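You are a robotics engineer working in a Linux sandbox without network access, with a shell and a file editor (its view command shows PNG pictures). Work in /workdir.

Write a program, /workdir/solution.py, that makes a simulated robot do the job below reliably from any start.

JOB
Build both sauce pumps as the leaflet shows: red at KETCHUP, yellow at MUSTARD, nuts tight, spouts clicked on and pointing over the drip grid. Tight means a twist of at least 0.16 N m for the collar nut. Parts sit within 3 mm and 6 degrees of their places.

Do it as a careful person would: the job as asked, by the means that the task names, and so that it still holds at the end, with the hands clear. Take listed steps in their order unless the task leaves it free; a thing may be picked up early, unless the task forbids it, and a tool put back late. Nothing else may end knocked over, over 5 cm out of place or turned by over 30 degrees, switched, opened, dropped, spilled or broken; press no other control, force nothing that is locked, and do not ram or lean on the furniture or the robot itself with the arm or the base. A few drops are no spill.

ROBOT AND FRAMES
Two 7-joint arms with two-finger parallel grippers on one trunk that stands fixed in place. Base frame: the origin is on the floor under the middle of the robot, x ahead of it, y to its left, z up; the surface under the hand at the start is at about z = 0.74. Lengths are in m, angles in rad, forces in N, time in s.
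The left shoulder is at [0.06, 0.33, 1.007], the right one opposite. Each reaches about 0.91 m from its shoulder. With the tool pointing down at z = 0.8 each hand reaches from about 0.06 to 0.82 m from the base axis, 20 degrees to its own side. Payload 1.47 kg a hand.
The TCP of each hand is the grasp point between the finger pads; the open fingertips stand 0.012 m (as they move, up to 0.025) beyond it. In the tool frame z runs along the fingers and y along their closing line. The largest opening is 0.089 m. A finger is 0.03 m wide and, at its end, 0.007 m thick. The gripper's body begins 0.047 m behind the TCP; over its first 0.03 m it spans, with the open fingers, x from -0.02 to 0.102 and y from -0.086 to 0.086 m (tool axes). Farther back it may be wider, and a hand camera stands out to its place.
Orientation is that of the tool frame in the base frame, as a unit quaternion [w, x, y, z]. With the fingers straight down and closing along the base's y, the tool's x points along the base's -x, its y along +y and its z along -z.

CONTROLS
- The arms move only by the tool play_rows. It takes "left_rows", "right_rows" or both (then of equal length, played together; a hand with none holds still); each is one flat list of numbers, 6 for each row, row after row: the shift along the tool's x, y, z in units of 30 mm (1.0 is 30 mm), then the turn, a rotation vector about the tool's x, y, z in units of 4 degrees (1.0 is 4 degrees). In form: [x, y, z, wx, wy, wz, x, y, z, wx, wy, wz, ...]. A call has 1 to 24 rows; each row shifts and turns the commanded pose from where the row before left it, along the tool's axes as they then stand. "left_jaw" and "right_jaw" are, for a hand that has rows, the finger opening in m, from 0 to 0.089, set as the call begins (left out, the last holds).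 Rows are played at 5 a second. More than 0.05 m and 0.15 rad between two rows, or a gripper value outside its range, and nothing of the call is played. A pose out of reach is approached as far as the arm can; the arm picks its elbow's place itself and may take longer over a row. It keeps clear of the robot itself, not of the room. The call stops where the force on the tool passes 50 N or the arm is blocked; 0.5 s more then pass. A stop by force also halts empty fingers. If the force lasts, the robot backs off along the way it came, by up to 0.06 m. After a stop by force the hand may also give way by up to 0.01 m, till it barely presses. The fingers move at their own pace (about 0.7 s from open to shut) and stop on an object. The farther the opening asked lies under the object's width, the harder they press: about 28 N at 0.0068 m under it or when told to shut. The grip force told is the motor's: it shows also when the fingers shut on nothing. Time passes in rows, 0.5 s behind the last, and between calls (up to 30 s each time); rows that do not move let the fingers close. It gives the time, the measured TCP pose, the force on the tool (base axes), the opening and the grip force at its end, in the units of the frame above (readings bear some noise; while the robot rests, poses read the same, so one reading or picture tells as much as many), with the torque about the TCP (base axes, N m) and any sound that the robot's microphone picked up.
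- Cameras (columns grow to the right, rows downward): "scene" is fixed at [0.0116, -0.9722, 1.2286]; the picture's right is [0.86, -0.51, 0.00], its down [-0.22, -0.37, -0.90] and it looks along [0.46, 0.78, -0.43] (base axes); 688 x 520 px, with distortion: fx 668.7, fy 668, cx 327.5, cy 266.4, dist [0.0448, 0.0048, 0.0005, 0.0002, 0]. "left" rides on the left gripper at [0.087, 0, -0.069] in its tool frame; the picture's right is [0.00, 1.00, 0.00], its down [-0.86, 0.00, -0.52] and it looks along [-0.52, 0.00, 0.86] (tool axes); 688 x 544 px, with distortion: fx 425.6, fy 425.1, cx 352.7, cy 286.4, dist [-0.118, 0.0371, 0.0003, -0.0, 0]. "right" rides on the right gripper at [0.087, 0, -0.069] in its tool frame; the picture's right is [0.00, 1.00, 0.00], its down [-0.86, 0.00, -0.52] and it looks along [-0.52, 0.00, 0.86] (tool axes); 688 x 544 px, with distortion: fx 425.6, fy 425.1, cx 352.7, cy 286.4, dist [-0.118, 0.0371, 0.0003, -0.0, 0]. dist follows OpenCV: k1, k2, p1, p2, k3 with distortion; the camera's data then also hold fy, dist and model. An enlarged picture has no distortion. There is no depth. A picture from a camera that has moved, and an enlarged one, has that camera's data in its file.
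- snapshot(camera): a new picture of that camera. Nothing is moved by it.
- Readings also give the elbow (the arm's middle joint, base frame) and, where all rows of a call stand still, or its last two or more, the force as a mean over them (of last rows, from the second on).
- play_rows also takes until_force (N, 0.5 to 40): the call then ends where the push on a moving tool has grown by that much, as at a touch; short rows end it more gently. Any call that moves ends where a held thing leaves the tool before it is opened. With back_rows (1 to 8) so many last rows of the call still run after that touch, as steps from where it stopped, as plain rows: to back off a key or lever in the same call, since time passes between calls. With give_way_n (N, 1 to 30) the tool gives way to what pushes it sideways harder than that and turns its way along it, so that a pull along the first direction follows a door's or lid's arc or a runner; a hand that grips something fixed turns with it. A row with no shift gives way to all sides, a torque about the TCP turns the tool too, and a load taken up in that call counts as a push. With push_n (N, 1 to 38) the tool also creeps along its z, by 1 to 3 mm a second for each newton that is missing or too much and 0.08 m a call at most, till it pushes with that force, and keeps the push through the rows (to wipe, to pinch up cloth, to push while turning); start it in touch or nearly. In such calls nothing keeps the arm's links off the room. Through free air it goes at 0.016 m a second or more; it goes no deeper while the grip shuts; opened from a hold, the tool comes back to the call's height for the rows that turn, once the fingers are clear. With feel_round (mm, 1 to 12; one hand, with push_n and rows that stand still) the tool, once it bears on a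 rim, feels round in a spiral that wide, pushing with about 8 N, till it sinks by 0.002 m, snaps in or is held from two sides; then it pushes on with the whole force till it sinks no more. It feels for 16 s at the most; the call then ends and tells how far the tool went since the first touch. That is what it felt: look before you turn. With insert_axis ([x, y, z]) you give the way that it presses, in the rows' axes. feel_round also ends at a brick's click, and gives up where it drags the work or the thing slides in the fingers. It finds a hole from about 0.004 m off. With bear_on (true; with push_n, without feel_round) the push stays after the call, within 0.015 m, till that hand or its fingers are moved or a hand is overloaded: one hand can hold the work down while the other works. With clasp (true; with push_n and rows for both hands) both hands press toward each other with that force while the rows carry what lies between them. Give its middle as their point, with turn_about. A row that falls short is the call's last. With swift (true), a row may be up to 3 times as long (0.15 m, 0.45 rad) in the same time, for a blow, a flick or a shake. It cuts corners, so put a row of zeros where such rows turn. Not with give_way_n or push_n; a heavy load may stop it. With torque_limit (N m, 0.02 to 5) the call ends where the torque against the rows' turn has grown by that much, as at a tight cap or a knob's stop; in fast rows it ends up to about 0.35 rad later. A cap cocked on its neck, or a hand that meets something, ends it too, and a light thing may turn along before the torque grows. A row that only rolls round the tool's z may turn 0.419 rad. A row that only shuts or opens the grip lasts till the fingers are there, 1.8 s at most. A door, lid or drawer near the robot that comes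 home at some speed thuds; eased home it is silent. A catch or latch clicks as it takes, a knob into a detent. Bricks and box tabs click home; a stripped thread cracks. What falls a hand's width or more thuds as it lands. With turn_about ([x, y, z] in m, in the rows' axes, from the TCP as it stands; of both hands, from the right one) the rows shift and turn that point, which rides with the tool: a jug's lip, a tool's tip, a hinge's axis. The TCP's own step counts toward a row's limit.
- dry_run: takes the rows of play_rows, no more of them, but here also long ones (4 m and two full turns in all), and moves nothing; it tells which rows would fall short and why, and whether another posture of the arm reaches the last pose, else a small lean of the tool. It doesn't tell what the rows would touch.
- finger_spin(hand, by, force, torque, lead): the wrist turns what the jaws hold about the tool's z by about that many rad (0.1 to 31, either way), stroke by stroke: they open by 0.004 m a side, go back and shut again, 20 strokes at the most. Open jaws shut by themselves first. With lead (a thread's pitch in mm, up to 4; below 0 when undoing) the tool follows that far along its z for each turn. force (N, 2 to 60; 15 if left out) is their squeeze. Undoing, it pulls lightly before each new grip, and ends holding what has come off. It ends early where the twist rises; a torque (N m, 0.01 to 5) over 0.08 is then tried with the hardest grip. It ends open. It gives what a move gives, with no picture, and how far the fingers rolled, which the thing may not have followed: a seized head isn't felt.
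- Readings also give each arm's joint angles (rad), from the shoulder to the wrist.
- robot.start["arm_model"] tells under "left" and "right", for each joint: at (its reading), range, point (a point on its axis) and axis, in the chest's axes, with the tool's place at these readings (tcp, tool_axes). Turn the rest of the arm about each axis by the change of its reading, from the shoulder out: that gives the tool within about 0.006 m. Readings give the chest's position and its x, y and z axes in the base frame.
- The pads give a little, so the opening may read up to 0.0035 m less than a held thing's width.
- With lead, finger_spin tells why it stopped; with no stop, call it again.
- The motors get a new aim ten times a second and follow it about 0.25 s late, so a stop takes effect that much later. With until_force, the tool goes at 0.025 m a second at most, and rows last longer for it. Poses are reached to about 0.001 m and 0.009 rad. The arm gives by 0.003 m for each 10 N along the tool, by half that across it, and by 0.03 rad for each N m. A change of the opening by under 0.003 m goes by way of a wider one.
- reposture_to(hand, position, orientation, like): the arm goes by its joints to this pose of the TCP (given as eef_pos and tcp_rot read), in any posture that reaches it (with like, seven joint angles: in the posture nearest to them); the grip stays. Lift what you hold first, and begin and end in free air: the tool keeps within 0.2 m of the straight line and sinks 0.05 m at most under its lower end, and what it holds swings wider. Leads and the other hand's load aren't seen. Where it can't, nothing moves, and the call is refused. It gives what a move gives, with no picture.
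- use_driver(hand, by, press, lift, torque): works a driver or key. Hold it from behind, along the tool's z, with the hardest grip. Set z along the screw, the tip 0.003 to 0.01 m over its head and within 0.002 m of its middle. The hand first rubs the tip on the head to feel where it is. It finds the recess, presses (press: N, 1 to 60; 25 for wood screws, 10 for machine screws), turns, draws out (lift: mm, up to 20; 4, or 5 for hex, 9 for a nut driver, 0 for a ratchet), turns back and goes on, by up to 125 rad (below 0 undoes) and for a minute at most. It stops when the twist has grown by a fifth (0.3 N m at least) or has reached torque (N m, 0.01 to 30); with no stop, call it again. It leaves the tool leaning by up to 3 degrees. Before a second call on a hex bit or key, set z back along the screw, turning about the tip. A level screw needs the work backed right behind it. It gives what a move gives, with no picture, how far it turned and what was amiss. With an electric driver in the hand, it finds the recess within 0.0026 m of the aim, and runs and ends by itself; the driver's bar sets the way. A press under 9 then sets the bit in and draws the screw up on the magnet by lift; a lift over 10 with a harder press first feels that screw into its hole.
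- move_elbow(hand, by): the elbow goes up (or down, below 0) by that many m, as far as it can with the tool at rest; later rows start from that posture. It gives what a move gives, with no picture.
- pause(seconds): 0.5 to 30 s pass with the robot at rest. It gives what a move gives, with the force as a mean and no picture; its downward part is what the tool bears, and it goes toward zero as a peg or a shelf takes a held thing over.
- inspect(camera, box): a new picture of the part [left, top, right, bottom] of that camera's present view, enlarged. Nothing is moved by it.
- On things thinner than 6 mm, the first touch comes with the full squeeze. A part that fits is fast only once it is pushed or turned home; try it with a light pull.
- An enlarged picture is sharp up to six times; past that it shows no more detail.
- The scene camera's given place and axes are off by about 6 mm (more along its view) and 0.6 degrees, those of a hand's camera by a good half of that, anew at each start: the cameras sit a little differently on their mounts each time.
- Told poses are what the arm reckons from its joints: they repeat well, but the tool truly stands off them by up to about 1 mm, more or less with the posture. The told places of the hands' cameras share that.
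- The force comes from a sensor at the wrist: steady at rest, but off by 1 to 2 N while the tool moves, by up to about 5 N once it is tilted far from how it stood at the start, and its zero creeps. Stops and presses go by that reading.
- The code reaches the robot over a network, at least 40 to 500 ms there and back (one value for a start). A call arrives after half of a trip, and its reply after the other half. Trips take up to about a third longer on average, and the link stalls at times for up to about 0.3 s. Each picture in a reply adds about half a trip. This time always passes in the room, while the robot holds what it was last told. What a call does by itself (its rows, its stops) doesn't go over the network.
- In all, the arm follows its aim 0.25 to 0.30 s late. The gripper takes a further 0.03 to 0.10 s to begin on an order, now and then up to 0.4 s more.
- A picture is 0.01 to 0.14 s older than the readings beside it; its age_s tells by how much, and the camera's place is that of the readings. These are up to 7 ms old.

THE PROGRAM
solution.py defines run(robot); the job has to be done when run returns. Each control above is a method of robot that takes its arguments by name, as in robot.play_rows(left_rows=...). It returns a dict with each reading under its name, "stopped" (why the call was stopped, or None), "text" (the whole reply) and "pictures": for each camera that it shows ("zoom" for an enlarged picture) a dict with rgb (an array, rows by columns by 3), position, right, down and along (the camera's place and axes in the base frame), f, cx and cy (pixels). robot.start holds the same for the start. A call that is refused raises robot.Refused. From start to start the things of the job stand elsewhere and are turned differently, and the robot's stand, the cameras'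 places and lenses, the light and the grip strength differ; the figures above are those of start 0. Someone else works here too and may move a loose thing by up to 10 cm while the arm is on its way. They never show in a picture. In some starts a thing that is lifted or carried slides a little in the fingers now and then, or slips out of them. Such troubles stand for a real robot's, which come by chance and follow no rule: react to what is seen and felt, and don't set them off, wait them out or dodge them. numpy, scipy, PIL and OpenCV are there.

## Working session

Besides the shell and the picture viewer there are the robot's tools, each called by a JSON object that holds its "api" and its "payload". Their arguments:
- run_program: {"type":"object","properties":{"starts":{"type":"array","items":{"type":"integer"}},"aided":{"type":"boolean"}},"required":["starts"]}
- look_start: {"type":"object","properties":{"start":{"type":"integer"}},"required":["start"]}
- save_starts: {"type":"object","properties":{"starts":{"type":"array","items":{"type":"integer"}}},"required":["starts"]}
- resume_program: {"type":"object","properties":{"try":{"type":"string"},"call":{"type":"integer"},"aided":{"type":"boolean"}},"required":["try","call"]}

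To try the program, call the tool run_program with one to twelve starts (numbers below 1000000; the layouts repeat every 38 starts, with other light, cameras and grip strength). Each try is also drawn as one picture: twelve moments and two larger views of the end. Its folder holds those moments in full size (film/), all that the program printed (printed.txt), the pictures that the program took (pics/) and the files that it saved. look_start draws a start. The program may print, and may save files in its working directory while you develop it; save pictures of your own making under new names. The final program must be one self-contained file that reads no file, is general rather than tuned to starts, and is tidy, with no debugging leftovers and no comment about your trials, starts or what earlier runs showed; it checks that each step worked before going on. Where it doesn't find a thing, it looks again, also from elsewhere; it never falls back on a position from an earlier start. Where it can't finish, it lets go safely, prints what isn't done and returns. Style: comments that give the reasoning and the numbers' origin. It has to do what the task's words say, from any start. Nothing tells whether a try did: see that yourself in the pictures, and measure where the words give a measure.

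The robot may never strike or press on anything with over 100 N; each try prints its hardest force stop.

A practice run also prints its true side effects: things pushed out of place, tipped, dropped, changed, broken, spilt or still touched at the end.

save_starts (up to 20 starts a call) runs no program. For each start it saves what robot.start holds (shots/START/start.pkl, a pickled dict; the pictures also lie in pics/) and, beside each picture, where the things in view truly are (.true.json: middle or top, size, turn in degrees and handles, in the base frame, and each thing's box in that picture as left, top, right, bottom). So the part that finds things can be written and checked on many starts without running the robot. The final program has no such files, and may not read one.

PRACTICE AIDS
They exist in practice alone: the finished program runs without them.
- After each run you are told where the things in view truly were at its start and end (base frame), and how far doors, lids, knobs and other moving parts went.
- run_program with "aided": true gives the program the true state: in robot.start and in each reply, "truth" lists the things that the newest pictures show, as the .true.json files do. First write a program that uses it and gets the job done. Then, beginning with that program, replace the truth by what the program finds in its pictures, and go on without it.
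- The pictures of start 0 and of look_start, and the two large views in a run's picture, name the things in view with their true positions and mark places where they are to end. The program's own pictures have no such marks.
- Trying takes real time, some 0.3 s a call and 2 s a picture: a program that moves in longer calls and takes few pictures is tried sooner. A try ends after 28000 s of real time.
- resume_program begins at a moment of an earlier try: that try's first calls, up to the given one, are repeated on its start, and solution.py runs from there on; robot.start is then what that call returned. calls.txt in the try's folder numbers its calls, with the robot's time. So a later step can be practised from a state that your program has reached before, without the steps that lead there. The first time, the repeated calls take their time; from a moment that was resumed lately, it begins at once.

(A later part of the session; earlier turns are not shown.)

```bash
cd /workdir; ls; ls src dev; wc -l src/*.py; cat src/a_base.py src/b_shapes.py
```

```text
dev
log.txt
mont.py
pics
runs
shots
solution.py
src
start0
v
dev:
avg.pkl
base.py
cal1.py
core0.py
d0_left.npy
d0_right.npy
e1.py
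e10.py
e11.py
e12.py
e13.py
e14.py
e15.py
e2.py
e3.py
e4.py
e5.py
e6.py
e7.py
e8.py
e9.py
lay.py
lg.sh
log.txt
m1.py
mounts.pkl
mounts46.35.pkl
mounts46.5.pkl
mv.py
off.py
off2.py
t1.py
t10.py
t2.py
t3.py
t4.py
t5.py
t6.py
t7.py
t8.py
t9.py
tools.py
vis0.py
x0.py

src:
a_base.py
b_shapes.py
c_vision.py
d_plan.py
e_bench.py
  107 src/a_base.py
  155 src/b_shapes.py
  171 src/c_vision.py
   90 src/d_plan.py
  181 src/e_bench.py
  704 total
"""Builds the two sauce pumps in the leaflet's order.

The hand cameras survey the table and are calibrated on a jar.  Every part is then
measured from close by, gripped where the hand has room, measured again in the fingers
and lowered onto its measured seat under a force guard.  A last look checks the seat.
Lengths are in metres, save in the tables of shapes and grips, which are in millimetres.
"""
import cv2
import numpy as np
from scipy.fft import fft2, ifft2
from scipy.ndimage import gaussian_filter1d
from scipy.optimize import least_squares
from scipy.spatial.transform import Rotation
import pickle, time, traceback  #DBG
LOG = open('log.txt', 'w')  #DBG
np.set_printoptions(precision=4, suppress=True, linewidth=220)  #DBG
def log(*a): print(*a, file=LOG, flush=True)  #DBG

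MM = 0.001
UP = np.array([0.0, 0.0, 1.0])
TABLE = 0.740               # the table's top, from the task
TRAY_FLOOR = TABLE + 0.004  # the trays are 4 mm thick


class Setback(Exception):
    """A step did not work; the hand is free to try it again."""


# ---------------------------------------------------------------- geometry

def turn(vector):
    return cv2.Rodrigues(np.asarray(vector, float))[0]


def rotvec(R):
    return Rotation.from_matrix(R).as_rotvec()


def wrap(angle):
    return (angle + np.pi) % (2 * np.pi) - np.pi


def unit(v):
    return v / (np.linalg.norm(v, axis=-1, keepdims=True) + 1e-12)


def level(angle):
    """The horizontal unit vector (or vectors) of a compass angle."""
    return np.stack([np.cos(angle), np.sin(angle), np.zeros_like(angle)], -1)


def compass(v):
    return np.arctan2(v[1], v[0])


def apart(a, b):
    """Distance as seen from above."""
    return np.linalg.norm((a - b)[..., :2], axis=-1)


def lattice(xs, ys, zs):
    return np.stack(np.meshgrid(xs, ys, zs, indexing='ij'), -1).reshape(-1, 3)


def spread(half, step):
    """Evenly spaced numbers from -half to half, 0 among them."""
    n = int(np.ceil(half / step))
    return np.arange(-n, n + 1) * step


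def aim(heading, tilt=0.0):
    """Tool axes with the camera's side toward heading and the fingers leaning that way by
    tilt.  The closing line stays level, so the pads stay upright at any tilt."""
    c, s = np.cos(tilt), np.sin(tilt)
    return turn(heading * UP) @ np.array([[c, 0, s], [0, -1, 0], [s, 0, -c]])


class Pose:
    """Position p and axes R of a frame.  pose @ x maps a pose or points out of that frame."""

    def __init__(self, p=(0, 0, 0), R=np.eye(3)):
        self.p, self.R = np.array(p, float), R

    def __matmul__(self, other):
        if isinstance(other, Pose):
            return Pose(self @ other.p, self.R @ other.R)
        return np.asarray(other) @ self.R.T + self.p

    def inverse(self):
        return Pose(-self.R.T @ self.p, self.R.T)

    def shifted(self, by):
        return Pose(self.p + by, self.R)

    def at_height(self, z):
        return Pose([self.p[0], self.p[1], z], self.R)

    def turned(self, vector, about):
        R = turn(vector)
        return Pose(about + R @ (self.p - about), R @ self.R)

    @property
    def yaw(self):
        return compass(self.R[:, 0])

    def __repr__(self): return f'[{self.p[0]*1e3:.1f} {self.p[1]*1e3:.1f} {self.p[2]*1e3:.1f} y{np.degrees(self.yaw):.1f} t{np.degrees(np.arccos(min(1,abs(self.R[2,2])))):.1f}]'  #DBG


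# ---------------------------------------------------------------- shapes

class Solid:
    """A block, or a drum about its own z, given by its middle's pose and its half sizes."""

    def __init__(self, pose, half, is_round):
        self.pose, self.half, self.is_round = pose, np.array(half, float), is_round

    def corners(self, margin=0.0):
        a, b, c = self.half + margin
        if not self.is_round:
            return self.pose @ lattice([-a, a], [-b, b], [-c, c])
        rim = a * level(np.arange(16) * np.pi / 8)
        return self.pose @ np.r_[rim - c * UP, rim + c * UP]

    def hides(self, points, eye):
        """Whether the lines of sight cross the solid, shrunk so that it spares its own edges."""
        P = self.pose.inverse() @ points
        d = self.pose.inverse() @ eye - P + 1e-12
        half = self.half - 0.0005
        ends = np.sort([(-half - P) / d, (half - P) / d], axis=0)
        first, last = np.maximum(ends[0].max(1), 0), ends[1].min(1)
        if self.is_round:
            dd, pd, pp = ((u[:, :2] * v[:, :2]).sum(1) for u, v in ((d, d), (P, d), (P, P)))
            root = np.sqrt(np.maximum(pd * pd - dd * (pp - half[0] ** 2), 0))
            first, last = np.maximum(first, (-pd - root) / dd), np.minimum(last, (-pd + root) / dd)
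        return first < last

    def flanks(self, eye):
        """The two lines along which a drum's side meets its background."""
        r, _, c = self.half
        local = self.pose.inverse() @ eye
        opening = np.arccos(r / max(np.hypot(local[0], local[1]), r))
        feet = r * level(compass(local) + np.array([-opening, opening]))
        return np.concatenate([line(self.pose @ (f - c * UP) / MM, self.pose @ (f + c * UP) / MM) for f in feet])


def drum(radius, low, high, x=0.0, y=0.0):
    middle = np.array([x, y, (low + high) / 2])
    return Solid(Pose(middle * MM), np.array([radius, radius, (high - low) / 2]) * MM, True)


def block(xs, ys, zs):
    spans = np.array([xs, ys, zs]) * MM
    return Solid(Pose(spans.mean(1)), np.ptp(spans, axis=1) / 2, False)


def pipe(radius, start, end, height):
    """A drum that lies along x."""
    middle = np.array([(start + end) / 2, 0, height]) * MM
    return Solid(Pose(middle, turn([0, np.pi / 2, 0])), np.array([radius, radius, (end - start) / 2]) * MM, True)


# An edge is an array of rows [point, direction], about 1.2 mm apart on small parts.

def line(a, b):
    a, b = np.array(a) * MM, np.array(b) * MM
    n = int(np.clip(np.linalg.norm(b - a) / 0.0015, 3, 50))
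    return np.c_[a + np.outer((np.arange(n) + 0.5) / n, b - a), np.tile(unit(b - a), (n, 1))]


def circle(radius, height, x=0.0, y=0.0):
    n = int(np.clip(2 * np.pi * radius / 1.2, 32, 120))
    out = level(np.arange(n) * 2 * np.pi / n)
    return np.c_[(radius * out + [x, y, height]) * MM, np.cross(UP, out)]


def frame(xs, ys, height, corner=0.0):
    """A level rectangle, less its rounded corners."""
    (x0, x1), (y0, y1) = xs, ys
    return np.concatenate([line((x0 + corner, y, height), (x1 - corner, y, height)) for y in ys]
                          + [line((x, y0 + corner, height), (x, y1 - corner, height)) for x in xs])


class Shape:
    """A thing in its own frame: origin under the middle of its foot, z up when it stands.
    flanks are the drums whose sides show as edges; colour is what the points of skin show."""

    def __init__(self, solids, edges, flanks=(), colour=None, skin=()):
        self.solids, self.edges, self.flanks = solids, edges, flanks
        self.colour, self.skin = colour, skin
        self.corners = np.concatenate([s.corners() for s in solids])
        self.height = self.corners[:, 2].max()
        self.radius = solids[0].half[0] if solids[0].is_round else solids[0].half[:2].min()

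    def visible(self, rows, eye):
        return rows[~np.any([s.hides(rows[:, :3], eye) for s in self.solids], axis=0)]

    def outline(self, pose, eye):
        """The edges that show from the eye, in the base frame."""
        eye = pose.inverse() @ eye
        rows = self.visible(np.concatenate(self.edges + [s.flanks(eye) for s in self.flanks]), eye)
        return np.c_[pose @ rows[:, :3], rows[:, 3:] @ pose.R.T]


class MirrorBall(Shape):
    def outline(self, pose, eye):
        """Its rim is faint, as it mirrors the table; the mirrored horizon is its strong edge."""
        middle = pose @ (self.radius * UP)
        sight = unit(eye - middle)
        round_about = level(np.arange(40) * np.pi / 20)
        rim = unit(round_about - np.outer(round_about @ sight, sight))
        horizon = unit(round_about + sight)
        return np.concatenate([np.c_[middle + self.radius * n, unit(np.roll(n, -1, 0) - np.roll(n, 1, 0))]
                               for n in (rim, horizon)])


# Sizes were measured in enlarged pictures and by the gripper's opening.
WELL_X, WELL_Y, RECESS_Y = 60, 30, -59.5  # in the stand, whose front is toward its -y
SPOUT_TUBE = pipe(4.3, 15, 84, 20)


def tray(side):
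    """A tray with its row of holders; the two trays are mirror images of each other."""
    holders = [(19.5, 16, 85), (15.5, 16, 28), (7.3, 16, -30), (7.6, 11, -85)]
    rims = ([block((-130, 130), (k * 163, k * 170), (0, 14.5)) for k in (-1, 1)]
            + [block((k * 123, k * 130), (-170, 170), (0, 14.5)) for k in (-1, 1)])
    return Shape(rims + [drum(r, 4, h, side * x, 9.5) for r, h, x in holders],
                 [frame((-129.7, 129.7), (-169.2, 169.2), 14, 18)] + [circle(r, h, side * x, 9.5)[::3] for r, h, x in holders],
                 colour='teal', skin=[frame((-120, 120), (-160, 160), 4)])


SHAPES = {
    'tray': tray(1),
    'mirrored tray': tray(-1),
    'stand': Shape([block((-122, 122), (-30, 92), (0, 65.6)), block((-122, 122), (-92, -30), (0, 8)),
                    block((-90, 90), (-92, -30), (8, 14.5))],
                   [circle(47.5, 65.6, -WELL_X, WELL_Y), circle(47.5, 65.6, WELL_X, WELL_Y),
                    frame((-122, 122), (-30, 92), 65.6), frame((-122, 122), (-92, 92), 8),
                    frame((-87, 87), (-89, 0), 14.5), frame((-90, 90), (-92, 0), 14.5)]),
    'grid': Shape([block((-85, 85), (-27.5, 27.5), (0, 16))],
                  [frame((-84.7, 84.7), (-27.3, 27.3), 18, 6), frame((-82.3, 82.3), (-24.6, 24.6), 18, 4)]
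                  + [line((x + side, -20, 16), (x + side, 20, 16)) for x in np.arange(-5, 6) * 14 for side in (-1.6, 1.6)],
                  colour='dark', skin=[frame((-70, 70), (-15, 15), 16)]),
    'jar': Shape([drum(46.4, 0, 100)], [circle(46.45, 100), circle(43.85, 100)], [drum(46.5, 5, 98)],
                 'sauce', [circle(45.1, 100), circle(46.4, 70)]),
    'lid': Shape([drum(47.5, 7, 10), drum(22.8, 10, 22), drum(42, 0, 7)],
                 [circle(47.4, 10), circle(22.3, 22), circle(16.8, 22)], colour='pale', skin=[circle(36, 10)]),
    'cylinder': Shape([drum(21, 93, 98), drum(15, 0, 93), drum(15.5, 98, 112)],
                      [circle(15, 112), circle(13.2, 112), circle(20.6, 98), circle(15.1, 0.5)], [drum(15.2, 2, 93)],
                      'pale', [circle(18.5, 98), circle(15, 50)]),
    'ball': MirrorBall([drum(8, 0, 16)], [], colour='mirror', skin=[circle(3, 16)]),
    'spring': Shape([drum(11.3, 0, 53)], [circle(11.3, 53), circle(9.7, 53), circle(11.3, 1)], [drum(11.2, 2, 52)]),
    'plunger': Shape([drum(12, 0, 14), drum(6, 14, 100)],
                     [circle(4.8, 100), circle(6, 98.6), circle(6, 88), circle(12, 14)], [drum(6, 16, 98)],
                     'sauce', [circle(2.5, 100), circle(6, 94), circle(9.5, 14)]),
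    'nut': Shape([drum(22, 0, 19)], [circle(21.5, 19), circle(7.3, 19), circle(21.9, 0.3)], colour='dark',
                 skin=[circle(14, 19), circle(22, 10)]),
    'ring': Shape([drum(11, 0, 14)], [circle(10.7, 14), circle(6.6, 14), circle(10.9, 0.3)], [drum(10.9, 1, 13)],
                  'blue', [circle(8.8, 14), circle(11, 7)]),
    'spout': Shape([drum(17, 0, 28), SPOUT_TUBE], [circle(15, 28), circle(17, 26), circle(17, 0.3)],
                   [drum(17, 1, 25), SPOUT_TUBE], 'sauce', [circle(9, 28), circle(17, 13)]),
}
```

```bash
cd /workdir; cat src/c_vision.py src/d_plan.py
```

```text
# ---------------------------------------------------------------- pictures

CAMERA = np.array([0.087, 0.0, -0.069])  # the hand camera's place in the tool frame
CAMERA_TILT = 0.545                      # the tool's tilt at which that camera looks straight down


def fingertip(width):
    """How far the fingertips stand beyond the TCP: they swing on 55 mm links, from 12 mm
    when open to 25 mm when shut."""
    return np.sqrt(0.055 ** 2 - (width / 2 - 0.0089) ** 2) - 0.0296


def finger_solids(width):
    """Both fingers in the tool frame; each thickens in steps from its 7 mm tip."""
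    tip, half = fingertip(width) / MM, width / 2 / MM
    steps = ((0, 7, -12, 0), (0, 14, -42, -10), (0, 24, -60, -38), (5, 42, -75, -52))
    return [block((-15, 15), (side * (half + inner), side * (half + outer)), (tip + back, tip + front))
            for side in (-1, 1) for inner, outer, back, front in steps]


class View:
    """A picture with its camera.  mount corrects the camera's told pose, in its own axes."""

    def __init__(self, picture, mount):
        self.rgb = picture['rgb']
        # The table and the steel are grey, so their tint is the camera's colour cast.
        coarse = self.rgb[::8, ::8].reshape(-1, 3).astype(np.float32)
        grey = coarse[is_colour('pale', coarse) & (coarse.max(1) < 250)]
        self.balance = np.median(grey.mean(1, keepdims=True) / grey, axis=0) if len(grey) > 200 else 1.0
        self.told = Pose(picture['position'], np.c_[picture['right'], picture['down'], picture['along']])
        self.focal = np.array([picture['f'], picture.get('fy', picture['f'])])
        self.centre = np.array([picture['cx'], picture['cy']])
        self.distortion = picture.get('dist', np.zeros(5))
        self.clear = np.full(self.rgb.shape[:2], 255, np.uint8)
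        self.remount(mount)

    def remount(self, mount):
        self.camera = self.told @ Pose(mount[:3], turn(mount[3:]))
        self.eye = self.camera.p

    def cover(self, solids, pose, margin=0.002):
        """Leave out the pixels behind these solids."""
        for solid in solids:
            pixels = self.project(pose @ solid.corners(margin)).round().astype(np.int32)
            cv2.fillConvexPoly(self.clear, cv2.convexHull(pixels), 0)

    def project(self, points):
        local = (points - self.eye) @ self.camera.R
        depth = np.maximum(local[..., 2], 0.002)
        x, y = local[..., 0] / depth, local[..., 1] / depth
        r2 = np.minimum(x * x + y * y, 2.0)  # the lens model folds back far outside the picture
        k1, k2, p1, p2, _ = self.distortion
        gain = 1 + k1 * r2 + k2 * r2 * r2
        return np.stack([x * gain + 2 * p1 * x * y + p2 * (r2 + 2 * x * x),
                         y * gain + p1 * (r2 + 2 * y * y) + 2 * p2 * x * y], -1) * self.focal + self.centre

    def rays(self, pixels):
        lens = np.array([[self.focal[0], 0, self.centre[0]], [0, self.focal[1], self.centre[1]], [0, 0, 1]])
        xy = cv2.undistortPoints(np.array(pixels, float)[:, None], lens, np.array(self.distortion, float))[:, 0]
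        return unit(np.c_[xy, np.ones(len(xy))]) @ self.camera.R.T

    def sample(self, pixels):
        """Colours at a 2-d array of pixels, and whether they are in clear view."""
        pixels = pixels.astype(np.float32)
        return (cv2.remap(self.rgb, pixels, None, cv2.INTER_LINEAR).astype(np.float32),
                cv2.remap(self.clear, pixels, None, cv2.INTER_LINEAR) > 250)

    def colours(self, points):
        rgb, clear = self.sample(self.project(points)[None])
        return rgb[clear] * self.balance

    def pixel(self, point):
        """A pixel's size at that point."""
        return np.linalg.norm(point - self.eye) / self.focal[0]

    def across(self, edges):
        """Pixels of the edges' points, and the unit vectors across the edges there."""
        pixels = self.project(edges[:, :3])
        along = unit(self.project(edges[:, :3] + 1e-4 * edges[:, 3:]) - pixels)
        return pixels, np.c_[-along[:, 1], along[:, 0]]


def is_colour(name, rgb):
    """Classes wide enough for the cameras' colour casts and exposures."""
    if rgb.size == 0:
        return np.zeros(rgb.shape[:-1], bool)
    hsv = cv2.cvtColor(rgb.reshape(1, -1, 3).astype(np.float32), cv2.COLOR_RGB2HSV)
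    hue, strength, value = np.moveaxis(hsv.reshape(rgb.shape), -1, 0)
    red = ((hue < 12) | (hue > 340)) & (strength > 0.42)
    yellow = (hue > 35) & (hue < 65) & (strength > 0.45)
    teal = (hue > 145) & (hue < 205) & (strength > 0.18)
    return {'red': red, 'yellow': yellow, 'sauce': red | yellow, 'teal': teal,
            'blue': (hue > 205) & (hue < 245) & (strength > 0.4),
            'dark': (value < 125) & ((strength < 0.3) | (value < 45)),
            'pale': (value > 100) & (strength < 0.25) & ~teal,
            'mirror': (value > 60) & (strength < 0.45) & ~teal}[name]


def edge_field(rgb, clear):
    """Edge directions as doubled angles (two channels).  Every clear edge counts about 1,
    however strong; the grain, under 5 grey levels a pixel, counts little."""
    rgb = cv2.GaussianBlur(rgb, (0, 0), 0.7)
    down, right = cv2.Sobel(rgb, -1, 0, 1, scale=0.125), cv2.Sobel(rgb, -1, 1, 0, scale=0.125)
    dd, rr, dr = (cv2.transform(a * b, np.ones((1, 3))) for a, b in ((down, down), (right, right), (down, right)))
    weight = cv2.erode(clear.astype(np.uint8), np.ones((5, 5), np.uint8)) / (dd + rr + 25)
    return np.stack([(dd - rr) * weight, 2 * dr * weight], -1)


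def doubled(down, right):
    return np.stack([down * down - right * right, 2 * down * right], -1)


def scan(views, shape, poses, shifts, step):
    """Of all these poses, each with all these shifts, the one whose outline fits best."""
    scores = np.zeros((len(poses), len(shifts)))
    for view in views:
        scale = min(1.0, view.pixel(poses[0].p) / (0.7 * step))  # edges as broad as the step
        small = [cv2.resize(a, None, fx=scale, fy=scale, interpolation=cv2.INTER_AREA) for a in (view.rgb, view.clear)]
        field = edge_field(small[0].astype(np.float32), small[1] > 250)
        for score, pose in zip(scores, poses):
            edges = shape.outline(pose, view.eye)
            edges = edges[::len(edges) // 200 + 1]
            normal = view.across(edges)[1]
            pixels = (view.project(shifts[:, None] + edges[:, :3]) + 0.5) * scale - 0.5
            seen = cv2.remap(field, pixels.astype(np.float32), None, cv2.INTER_LINEAR)
            score += (seen * doubled(normal[:, 1], normal[:, 0])).sum(2).mean(1)
    i, j = np.unravel_index(scores.argmax(), scores.shape)
    return poses[i].shifted(shifts[j])


def find_edges(view, edges, span):
    """Search span pixels to both sides of each edge point for the picture's own edge.
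    Gives its pixels, the normals, where one was found, and where the view is clear."""
    pixels, normal = view.across(edges)
    steps = np.arange(-span - 2.5, span + 2.6, 0.5)
    along = np.c_[normal[:, 1], -normal[:, 0]]
    strips = [view.sample((pixels + side * along)[:, None] + steps[:, None] * normal[:, None]) for side in (-1, 0, 1)]
    clear = np.all([s[1] for s in strips], axis=(0, 2))
    slope = 2 * np.linalg.norm(gaussian_filter1d(np.mean([s[0] for s in strips], 0), 1.4, axis=1, order=1), axis=2)
    inner, at = slope[:, 1:-1], steps[1:-1]
    peak = (inner > slope[:, :-2]) & (inner >= slope[:, 2:]) & (np.abs(at) <= span) & (inner > 3.0)
    best = 1 + (peak * np.sqrt(inner) * np.exp(-(at / span) ** 2)).argmax(1)
    a, b, c = (slope[np.arange(len(slope)), best + k] for k in (-1, 0, 1))
    offset = np.clip(steps[best] + 0.25 * (a - c) / np.minimum(a - 2 * b + c, -1e-6), -span, span)
    return pixels + offset[:, None] * normal, normal, clear & peak.any(1), clear


def fit(views, shape, pose, leeway, pivot=None):
    """Refine a pose until its outline lies on the pictures' edges.  leeway says how far it
    may well be off: three shifts and three turns, in the frame pivot.  Gives the pose and,
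    for each view, the share of the outline that was found within a pixel."""
    pivot = pivot or Pose(pose.p)
    local, x, firmness = pivot.inverse() @ pose, np.zeros(6), 1 / (np.array(leeway) + 1e-7) ** 2
    for span in (4, 3, 2, 2, 2):
        normal_matrix, pull, shares = np.diag(firmness), -firmness * x, []
        for view in views:
            edges = shape.outline(pose, view.eye)
            found, normal, hit, clear = find_edges(view, edges, span)
            points = edges[:, :3]
            pixels = view.project(points)
            miss = ((found - pixels) * normal).sum(1)
            motions = list(pivot.R.T) + [np.cross(axis, points - pivot.p) for axis in pivot.R.T]
            J = np.stack([((view.project(points + 1e-5 * m) - pixels) * normal).sum(1) for m in motions], 1) / 1e-5
            weight = hit / (1 + (miss / (0.3 * span)) ** 2)
            normal_matrix, pull = normal_matrix + J.T @ (J * weight[:, None]), pull + J.T @ (weight * miss)
            shares.append((hit & (np.abs(miss) < 1)).sum() / max(clear.sum(), 0.5 * len(clear)))
        x = x + np.linalg.solve(normal_matrix, pull)
        pose = pivot @ Pose(x[:3], turn(x[3:])) @ local
    return pose, np.array(shares)


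class Plan:
    """Many pictures laid onto level planes and merged: only what lies in a plane comes out
    sharp there.  Rows run along x and columns along y, from the corner low to high."""

    def __init__(self, views, low, high, step):
        self.views, self.low, self.step = views, np.array(low[:2]), step
        self.size = [cv2.getOptimalDFTSize(int(n)) for n in (np.array(high[:2]) - self.low) / step]
        self.spectra = {}

    def point(self, cell, z=TABLE):
        return np.r_[self.low + np.array(cell) * self.step, z]

    def cell(self, points):
        return ((points[..., :2] - self.low) / self.step).round().astype(int)

    def merged(self, z):
        """The views' mean edge field in a plane; the steeper a view, the more it counts."""
        total, weights = np.zeros(self.size, np.complex64), np.full(self.size, 0.02, np.float32)
        for view in self.views:
            first = np.maximum(self.cell(view.eye - 0.33), 0)
            count = (np.minimum(self.cell(view.eye + 0.33), self.size) - first) // 4
            if count.min() < 2:
                continue
            # Projecting every fourth cell and interpolating is as exact and much faster.
            xs, ys = (self.low[k] + (first[k] + 1.5 + 4 * np.arange(count[k])) * self.step for k in (0, 1))
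            points = lattice(xs, ys, [z]).reshape(*count, 3)
            steep = np.exp(-(apart(points, view.eye) / 0.22) ** 2)
            fine = cv2.resize(np.dstack([view.project(points), steep]).astype(np.float32), None, fx=4, fy=4)
            rgb, clear = view.sample(fine[..., :2])
            window = np.s_[first[0]:first[0] + 4 * count[0], first[1]:first[1] + 4 * count[1]]
            total[window] += edge_field(rgb, clear).view(np.complex64)[..., 0] * fine[..., 2] * clear
            weights[window] += fine[..., 2] * clear
        return total / weights

    def spectrum(self, layer):
        """The Fourier transform of the merged edges in one of the planes, 4 mm apart."""
        if layer not in self.spectra:
            self.spectra[layer] = fft2(self.merged(TABLE + 0.002 + 0.004 * layer))
        return self.spectra[layer]

    def score(self, shape, pose):
        """For every cell, how well the shape's outline from above fits there, in that pose."""
        edges = shape.outline(pose, pose.p + 0.45 * UP)
        edges = edges[np.abs(edges[:, 5]) < 0.7]
        cells = ((edges[:, :2] - pose.p[:2]) / self.step).round().astype(int)
        normals = doubled(edges[:, 4], -edges[:, 3]) @ [1, 1j]
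        layers, total = ((edges[:, 2] - TABLE - 0.002) / 0.004).round(), 0
        for layer in np.unique(layers):
            template = np.zeros(self.size, np.complex64)
            np.add.at(template, tuple(cells[layers == layer].T), normals[layers == layer])
            total = total + self.spectrum(layer) * fft2(template).conj()
        return ifft2(total).real / len(edges)

    def peaks(self, score, count):
        """The cells of the highest local maxima."""
        cells = np.argwhere((score >= cv2.dilate(score, np.ones((15, 15), np.uint8))) & (score > 0.05))
        return cells[np.argsort(-score[tuple(cells.T)])[:count]]


def calibrate(near, far, jar):
    """The camera's true seat on the hand, from views of one jar.  The near views differ by
    a roll of the wrist alone; in the far ones the arm's own error of up to 1 mm is allowed for.
    Gives the mount and the share of the jar's outline that it explains in the near views."""
    shape, sightings = SHAPES['jar'], []
    for view in near + far:
        shifts = lattice(spread(0.014, 0.002), spread(0.014, 0.002), spread(0.012, 0.004))
        pose = scan([view], shape, [jar], shifts, 0.002)
        pose = scan([view], shape, [pose], lattice(*[spread(0.002, 0.0005)] * 2, spread(0.004, 0.001)), 0.0005)
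        pose, share = fit([view], shape, pose, [0.01, 0.01, 0.005, 0, 0, 0])
        edges = shape.outline(pose, view.eye)
        found, normal, hit, _ = find_edges(view, edges, 1.5)
        if share[0] > 0.5:
            sightings.append((view, edges[hit, :3] - pose.p + jar.p, found[hit], normal[hit]))
    if sum(s[0] in near for s in sightings) < len(near):
        return np.zeros(6), 0.0
    slack = np.repeat([0.00015 if s[0] in near else 0.0006 for s in sightings], 3)

    def misses(x):
        mount, foot, shifts = x[:6] * MM, np.r_[x[6:8], 0] * MM, x[8:] * MM
        out = []
        for (view, points, found, normal), shift in zip(sightings, shifts.reshape(-1, 3)):
            view.remount(mount)
            out.append(((view.project(points + foot + shift) - found) * normal).sum(1))
        return np.concatenate(out + [mount / 0.006, shifts / slack])  # 6 mm and 6 mrad, as told

    best = least_squares(misses, np.zeros(8 + len(slack)))
    count = sum(len(s[1]) for s in sightings if s[0] in near)
    return best.x[:6] * MM, np.mean(np.abs(best.fun[:count]) < 1) * (np.abs(best.x[8:8 + 3 * len(near)]).max() < 1)
```

```bash
cd /workdir; cat src/e_bench.py; cat dev/t8.py
```

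```text
# ---------------------------------------------------------------- what stands where

WANTED = {'stand': 1, 'grid': 1, 'jar': 2, 'lid': 2, 'spout': 2, 'nut': 2, 'plunger': 2, 'ring': 2,
          'cylinder': 2, 'spring': 2, 'ball': 2}  # the plainest things first
# The turn after which a thing looks the same again; all others are round.
PERIOD = {'tray': np.pi, 'stand': 2 * np.pi, 'grid': np.pi, 'spout': 2 * np.pi}
ON_FLOOR = [0.01, 0.01, 0, 0, 0, 0.1]  # the leeway of a thing that rests on a level surface


class Thing:
    def __init__(self, kind, pose, colour=None, shape=None):
        self.kind, self.pose, self.colour = kind, pose, colour
        self.shape = shape or SHAPES[kind]
        self.pump = None  # the pump that it has been built into

    def __str__(self):
        return f'{self.colour} {self.kind}' if self.colour else self.kind

    @property
    def middle(self):
        return self.pose @ (self.shape.height / 2 * UP)

    def columns(self, pose=None):
        """Its solids as upright columns with rounded outlines, rows of
        [x, y, yaw, half length, half width, rounding, top]."""
        pose, rows = pose or self.pose, []
        for solid in self.shape.solids:
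            corners, own = pose @ solid.corners(), pose @ solid.pose
            if solid.is_round and abs(own.R[2, 2]) > 0.99:
                rows.append([*own.p[:2], 0, 0, 0, solid.half[0], corners[:, 2].max()])
            else:
                middle, size, angle = cv2.minAreaRect(corners[:, :2].astype(np.float32))
                rows.append([*middle, np.radians(angle), size[0] / 2, size[1] / 2, 0, corners[:, 2].max()])
        return np.array(rows)


def sideways(points, columns):
    """Distances from above between each point and each column; below 0 inside."""
    dx, dy = points[..., 0, None] - columns[:, 0], points[..., 1, None] - columns[:, 1]
    c, s = np.cos(columns[:, 2]), np.sin(columns[:, 2])
    a, b = np.abs(c * dx + s * dy) - columns[:, 3], np.abs(c * dy - s * dx) - columns[:, 4]
    return np.hypot(np.maximum(a, 0), np.maximum(b, 0)) + np.minimum(np.maximum(a, b), 0) - columns[:, 5]


def colour_of(views, shape, pose, share=0.5):
    """Which of the shape's colours its skin shows there; None if it shows none of them."""
    if shape.colour is None:
        return 'any'
    skin, best = np.concatenate(shape.skin), (share, None)
    for name in ('red', 'yellow') if shape.colour == 'sauce' else (shape.colour,):
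        seen = [v.colours(pose @ shape.visible(skin, pose.inverse() @ v.eye)[:, :3]) for v in views]
        shares = sorted(is_colour(name, rgb).mean() for rgb in seen if len(rgb) > 5)
        if shares and np.mean(shares[-2:]) > best[0]:
            best = np.mean(shares[-2:]), name
    return best[1]


def views_of(views, point, count=4):
    """The views that show a point most steeply."""
    showing = [v for v in views if len(v.colours(point[None]))]
    return sorted(showing, key=lambda v: apart(v.eye, point))[:count]


def find_leaflet(views):
    """The leaflet as a staircase of blocks under the slanted plane that its print lies in."""
    sift, points = cv2.SIFT_create(1200), [np.zeros((0, 3))]
    marks = [(v, *sift.detectAndCompute(cv2.cvtColor(v.rgb, cv2.COLOR_RGB2GRAY), v.clear)) for v in views]
    for i, (a, keys_a, looks_a) in enumerate(marks):
        for b, keys_b, looks_b in marks[:i]:
            if not 0.1 < apart(a.eye, b.eye) < 0.32 or min(len(keys_a), len(keys_b)) < 2:
                continue
            pairs = [m for m, n in cv2.BFMatcher().knnMatch(looks_a, looks_b, k=2) if m.distance < 0.75 * n.distance]
            if pairs:
                u, v = a.rays([keys_a[m.queryIdx].pt for m in pairs]), b.rays([keys_b[m.trainIdx].pt for m in pairs])
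                normal = np.cross(u, v)
                depth = (np.cross(b.eye - a.eye, v) * normal).sum(1) / ((normal ** 2).sum(1) + 1e-12)
                meet = (np.abs(unit(normal) @ (b.eye - a.eye)) < 0.003) & (depth > 0.1) & (depth < 0.8)
                points.append((a.eye + depth[:, None] * u)[meet])
    points = np.concatenate(points)
    points = points[(points[:, 2] > TABLE + 0.02) & (np.abs(points[:, 1]) < 0.5)]
    chance, board = np.random.default_rng(0), points[:0]
    for a, b, c in chance.choice(points, (2000, 3)) if len(points) else ():
        normal = unit(np.cross(b - a, c - a))
        near = np.abs((points - a) @ normal) < 0.004
        if 0.25 < abs(normal[2]) < 0.85 and near.sum() > len(board):
            board = points[near]
    if len(board) < 25:
        return None
    normal = np.linalg.svd(board - board.mean(0), full_matrices=False)[2][2]
    normal *= np.sign(normal[2])
    slope = np.hypot(normal[0], normal[1]) / normal[2]
    pose = Pose(board.mean(0), turn(compass(-normal) * UP))
    pose = Pose(pose @ [(TABLE - pose.p[2]) / slope, 0, TABLE - pose.p[2]], pose.R)
    local = pose.inverse() @ board / MM
    log('leaflet', len(points), len(board), pose, round(slope, 2), np.percentile(local, [0, 1, 99, 100], axis=0).round().T.tolist())  #DBG
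    across = np.percentile(local[:, 1], [1, 99]) + [-25, 25]  # the print ends short of the board's sides
    tops = np.arange(20, 281, 20)                             # the board is about 270 mm high
    steps = [block(((top - 20) / slope - 5, 280 / slope + 40), across, (0, top)) for top in tops]
    return Thing('leaflet', pose, shape=Shape(steps, []))


class Bench:
    """All that is known to stand on the table."""

    def __init__(self):
        self.things = []

    def all(self, *kinds):
        return [t for t in self.things if t.kind in kinds]

    def columns(self, spare=()):
        return np.concatenate([np.zeros((0, 7))] + [t.columns() for t in self.things if t not in spare])

    def floor(self, point):
        on_tray = any((np.abs(t.pose.inverse() @ point)[:2] < [0.127, 0.167]).all() for t in self.all('tray'))
        return TRAY_FLOOR if on_tray else TABLE

    def is_taken(self, kind, pose):
        """Whether a known thing already fills the place."""
        if kind == 'tray':
            return any(apart(t.pose.p, pose.p) < 0.25 for t in self.all('tray'))
        middle = pose @ (SHAPES[kind].height / 2 * UP)
        return bool((sideways(middle, self.columns(spare=self.all('tray'))) < 0).any())

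    def candidates(self, plan, kind, rests):
        """The likeliest poses in the plan, out of these ways of resting turned to every yaw."""
        shape = SHAPES[kind]
        best, which, poses = np.zeros(plan.size, np.float32), np.zeros(plan.size, int), []
        for rest, period in rests:
            # From one yaw to the next, the thing's far ends move by about four cells.
            count = max(1, int(period * apart(rest @ shape.corners, np.zeros(3)).max() / (4 * plan.step)))
            for yaw in np.arange(count) * period / count:
                poses.append(Pose([0, 0, TABLE + 0.002], turn(yaw * UP)) @ rest)
                score = plan.score(shape, poses[-1])
                which[score > best] = len(poses) - 1
                best = np.maximum(best, score)
        for cell in plan.peaks(best, 40):
            pose = poses[which[tuple(cell)]]
            spot = plan.point(cell, pose.p[2] - 0.002)
            yield Pose(spot + (self.floor(spot) - TABLE) * UP, pose.R), best[tuple(cell)]

    def confirm(self, views, kind, pose):
        """Fit a candidate to the views.  Gives how well the two best of them agree, and the thing."""
        views = views_of(views, pose @ (SHAPES[kind].height * UP))
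        if len(views) < 2 or self.is_taken(kind, pose) or not colour_of(views, SHAPES[kind], pose, 0.25):
            return 0.0, None
        options = [(SHAPES[kind], pose)]
        if kind == 'tray':
            options = [(SHAPES[k], pose.turned(a * UP, pose.p)) for k in ('tray', 'mirrored tray') for a in (0, np.pi)]
        if kind == 'ball' and (sideways(pose.p, self.columns()) < -0.003).any():  # on its cup, 5 mm higher
            options = [(SHAPES[kind], pose.shifted(0.005 * UP))]
        results = []
        for shape, start in options:
            yaws = spread(0.04, 0.02) if kind in PERIOD else [0.0]
            shifts = lattice(spread(0.003, 0.001), spread(0.003, 0.001), [0])
            start = scan(views[:3], shape, [start.turned(a * UP, start.p) for a in yaws], shifts, 0.001)
            fitted, shares = fit(views, shape, start, ON_FLOOR)
            colour = colour_of(views, shape, fitted)
            thing = Thing(kind, fitted, colour if shape.colour == 'sauce' else None, shape)
            results.append((np.sort(shares)[-2:].mean() * bool(colour), thing))
        return max(results, key=lambda r: r[0])

    def detect(self, plan, kind, count, rests=None):
        """Add up to count things of a kind, the clearest first.  Gives those added."""
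        rests = rests or [(Pose(), PERIOD.get(kind, 0.0))]
        found, added = [], []
        for pose, score in self.candidates(plan, kind, rests):
            agreement, thing = self.confirm(plan.views, kind, pose)
            if thing: found.append((agreement, score, thing))
            if len(found) >= count + 3:
                break
        found.sort(key=lambda f: -f[0] - f[1])
        log('  ', kind, ' '.join(f'{a:.2f}/{s:.2f}' for a, s, t in found[:count + 2]))  #DBG
        for agreement, score, thing in found:
            twin = thing.colour and any(t.colour == thing.colour for t in self.all(kind))
            if agreement > 0.45 and len(added) < count and not twin and not self.is_taken(kind, thing.pose):
                self.things.append(thing)
                added.append(thing)
        return added

exec(open('/workdir/dev/off2.py').read())
import io
NAME={'stand':'stand','grid':'grid','jar':'jar','lid':'pump lid','plunger':'plunger','ring':'portion','cylinder':'cyl','spring':'spring','ball':'ball'}
ims=[]
for s in [int(a) for a in sys.argv[1:]]:
    buf=[]; log=lambda *a: buf.append(' '.join(str(x) for x in a))
    T=runtruth(s); vs=calviews(s,'survey'); t0=time.time()
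    B=Bench(); lo,hi=(0.15,-0.85),(1.05,0.68)
    coarse,fine=Plan(vs,lo,hi,0.0024),Plan(vs,lo,hi,0.0012)
    L=find_leaflet(vs); B.things.append(L); t1=time.time()
    B.detect(coarse,'tray',2)
    err=[]
    for k,n in WANTED.items():
        got=B.detect(coarse if k in('stand','grid','jar') else fine,k,n)
        if len(got)<n: err.append(f'MISSING {k}')
        for g in got:
            if k in NAME:
                t=min([t for t in T if NAME[k] in t['name']],key=lambda t:apart(tfoot(t),g.pose.p)); e=apart(np.array(t['centre']),g.pose.p)*1e3
                if e>3 or (k=='stand' and abs(wrap(g.pose.yaw-np.radians(t['yaw'])))>.03): err.append(f'{k} {e:.0f} {g.pose}')
    print(s,f'{t1-t0:.0f}s {time.time()-t0:.0f}s',err,len(B.all('tray')),re.sub(' +',' ',' '.join(b for b in buf if re.search('tray|cyl|spring|ball',b))).replace('0.','.'))
    res=0.003
    X,Y=np.meshgrid(np.arange(1.2,0.15,-res),np.arange(0.7,-0.85,-res),indexing='ij'); G=np.stack([X,Y,X*0+0.742],-1)
    best=np.full(X.shape,9.0); out=np.zeros(X.shape+(3,),np.uint8)
    for v in vs:
        img,ok=v.sample(v.project(G)); d=np.linalg.norm(G[...,:2]-v.eye[:2],axis=2); d[~ok|(d>0.5)]=10
        m=d<best; out[m]=img[m]; best[m]=d[m]
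    d=sideways(G,B.columns()); out[(np.abs(d)<0.0014).any(-1)]=(255,0,255)
    cv2.imwrite(f'v/det{s}.png',out[...,::-1])
```

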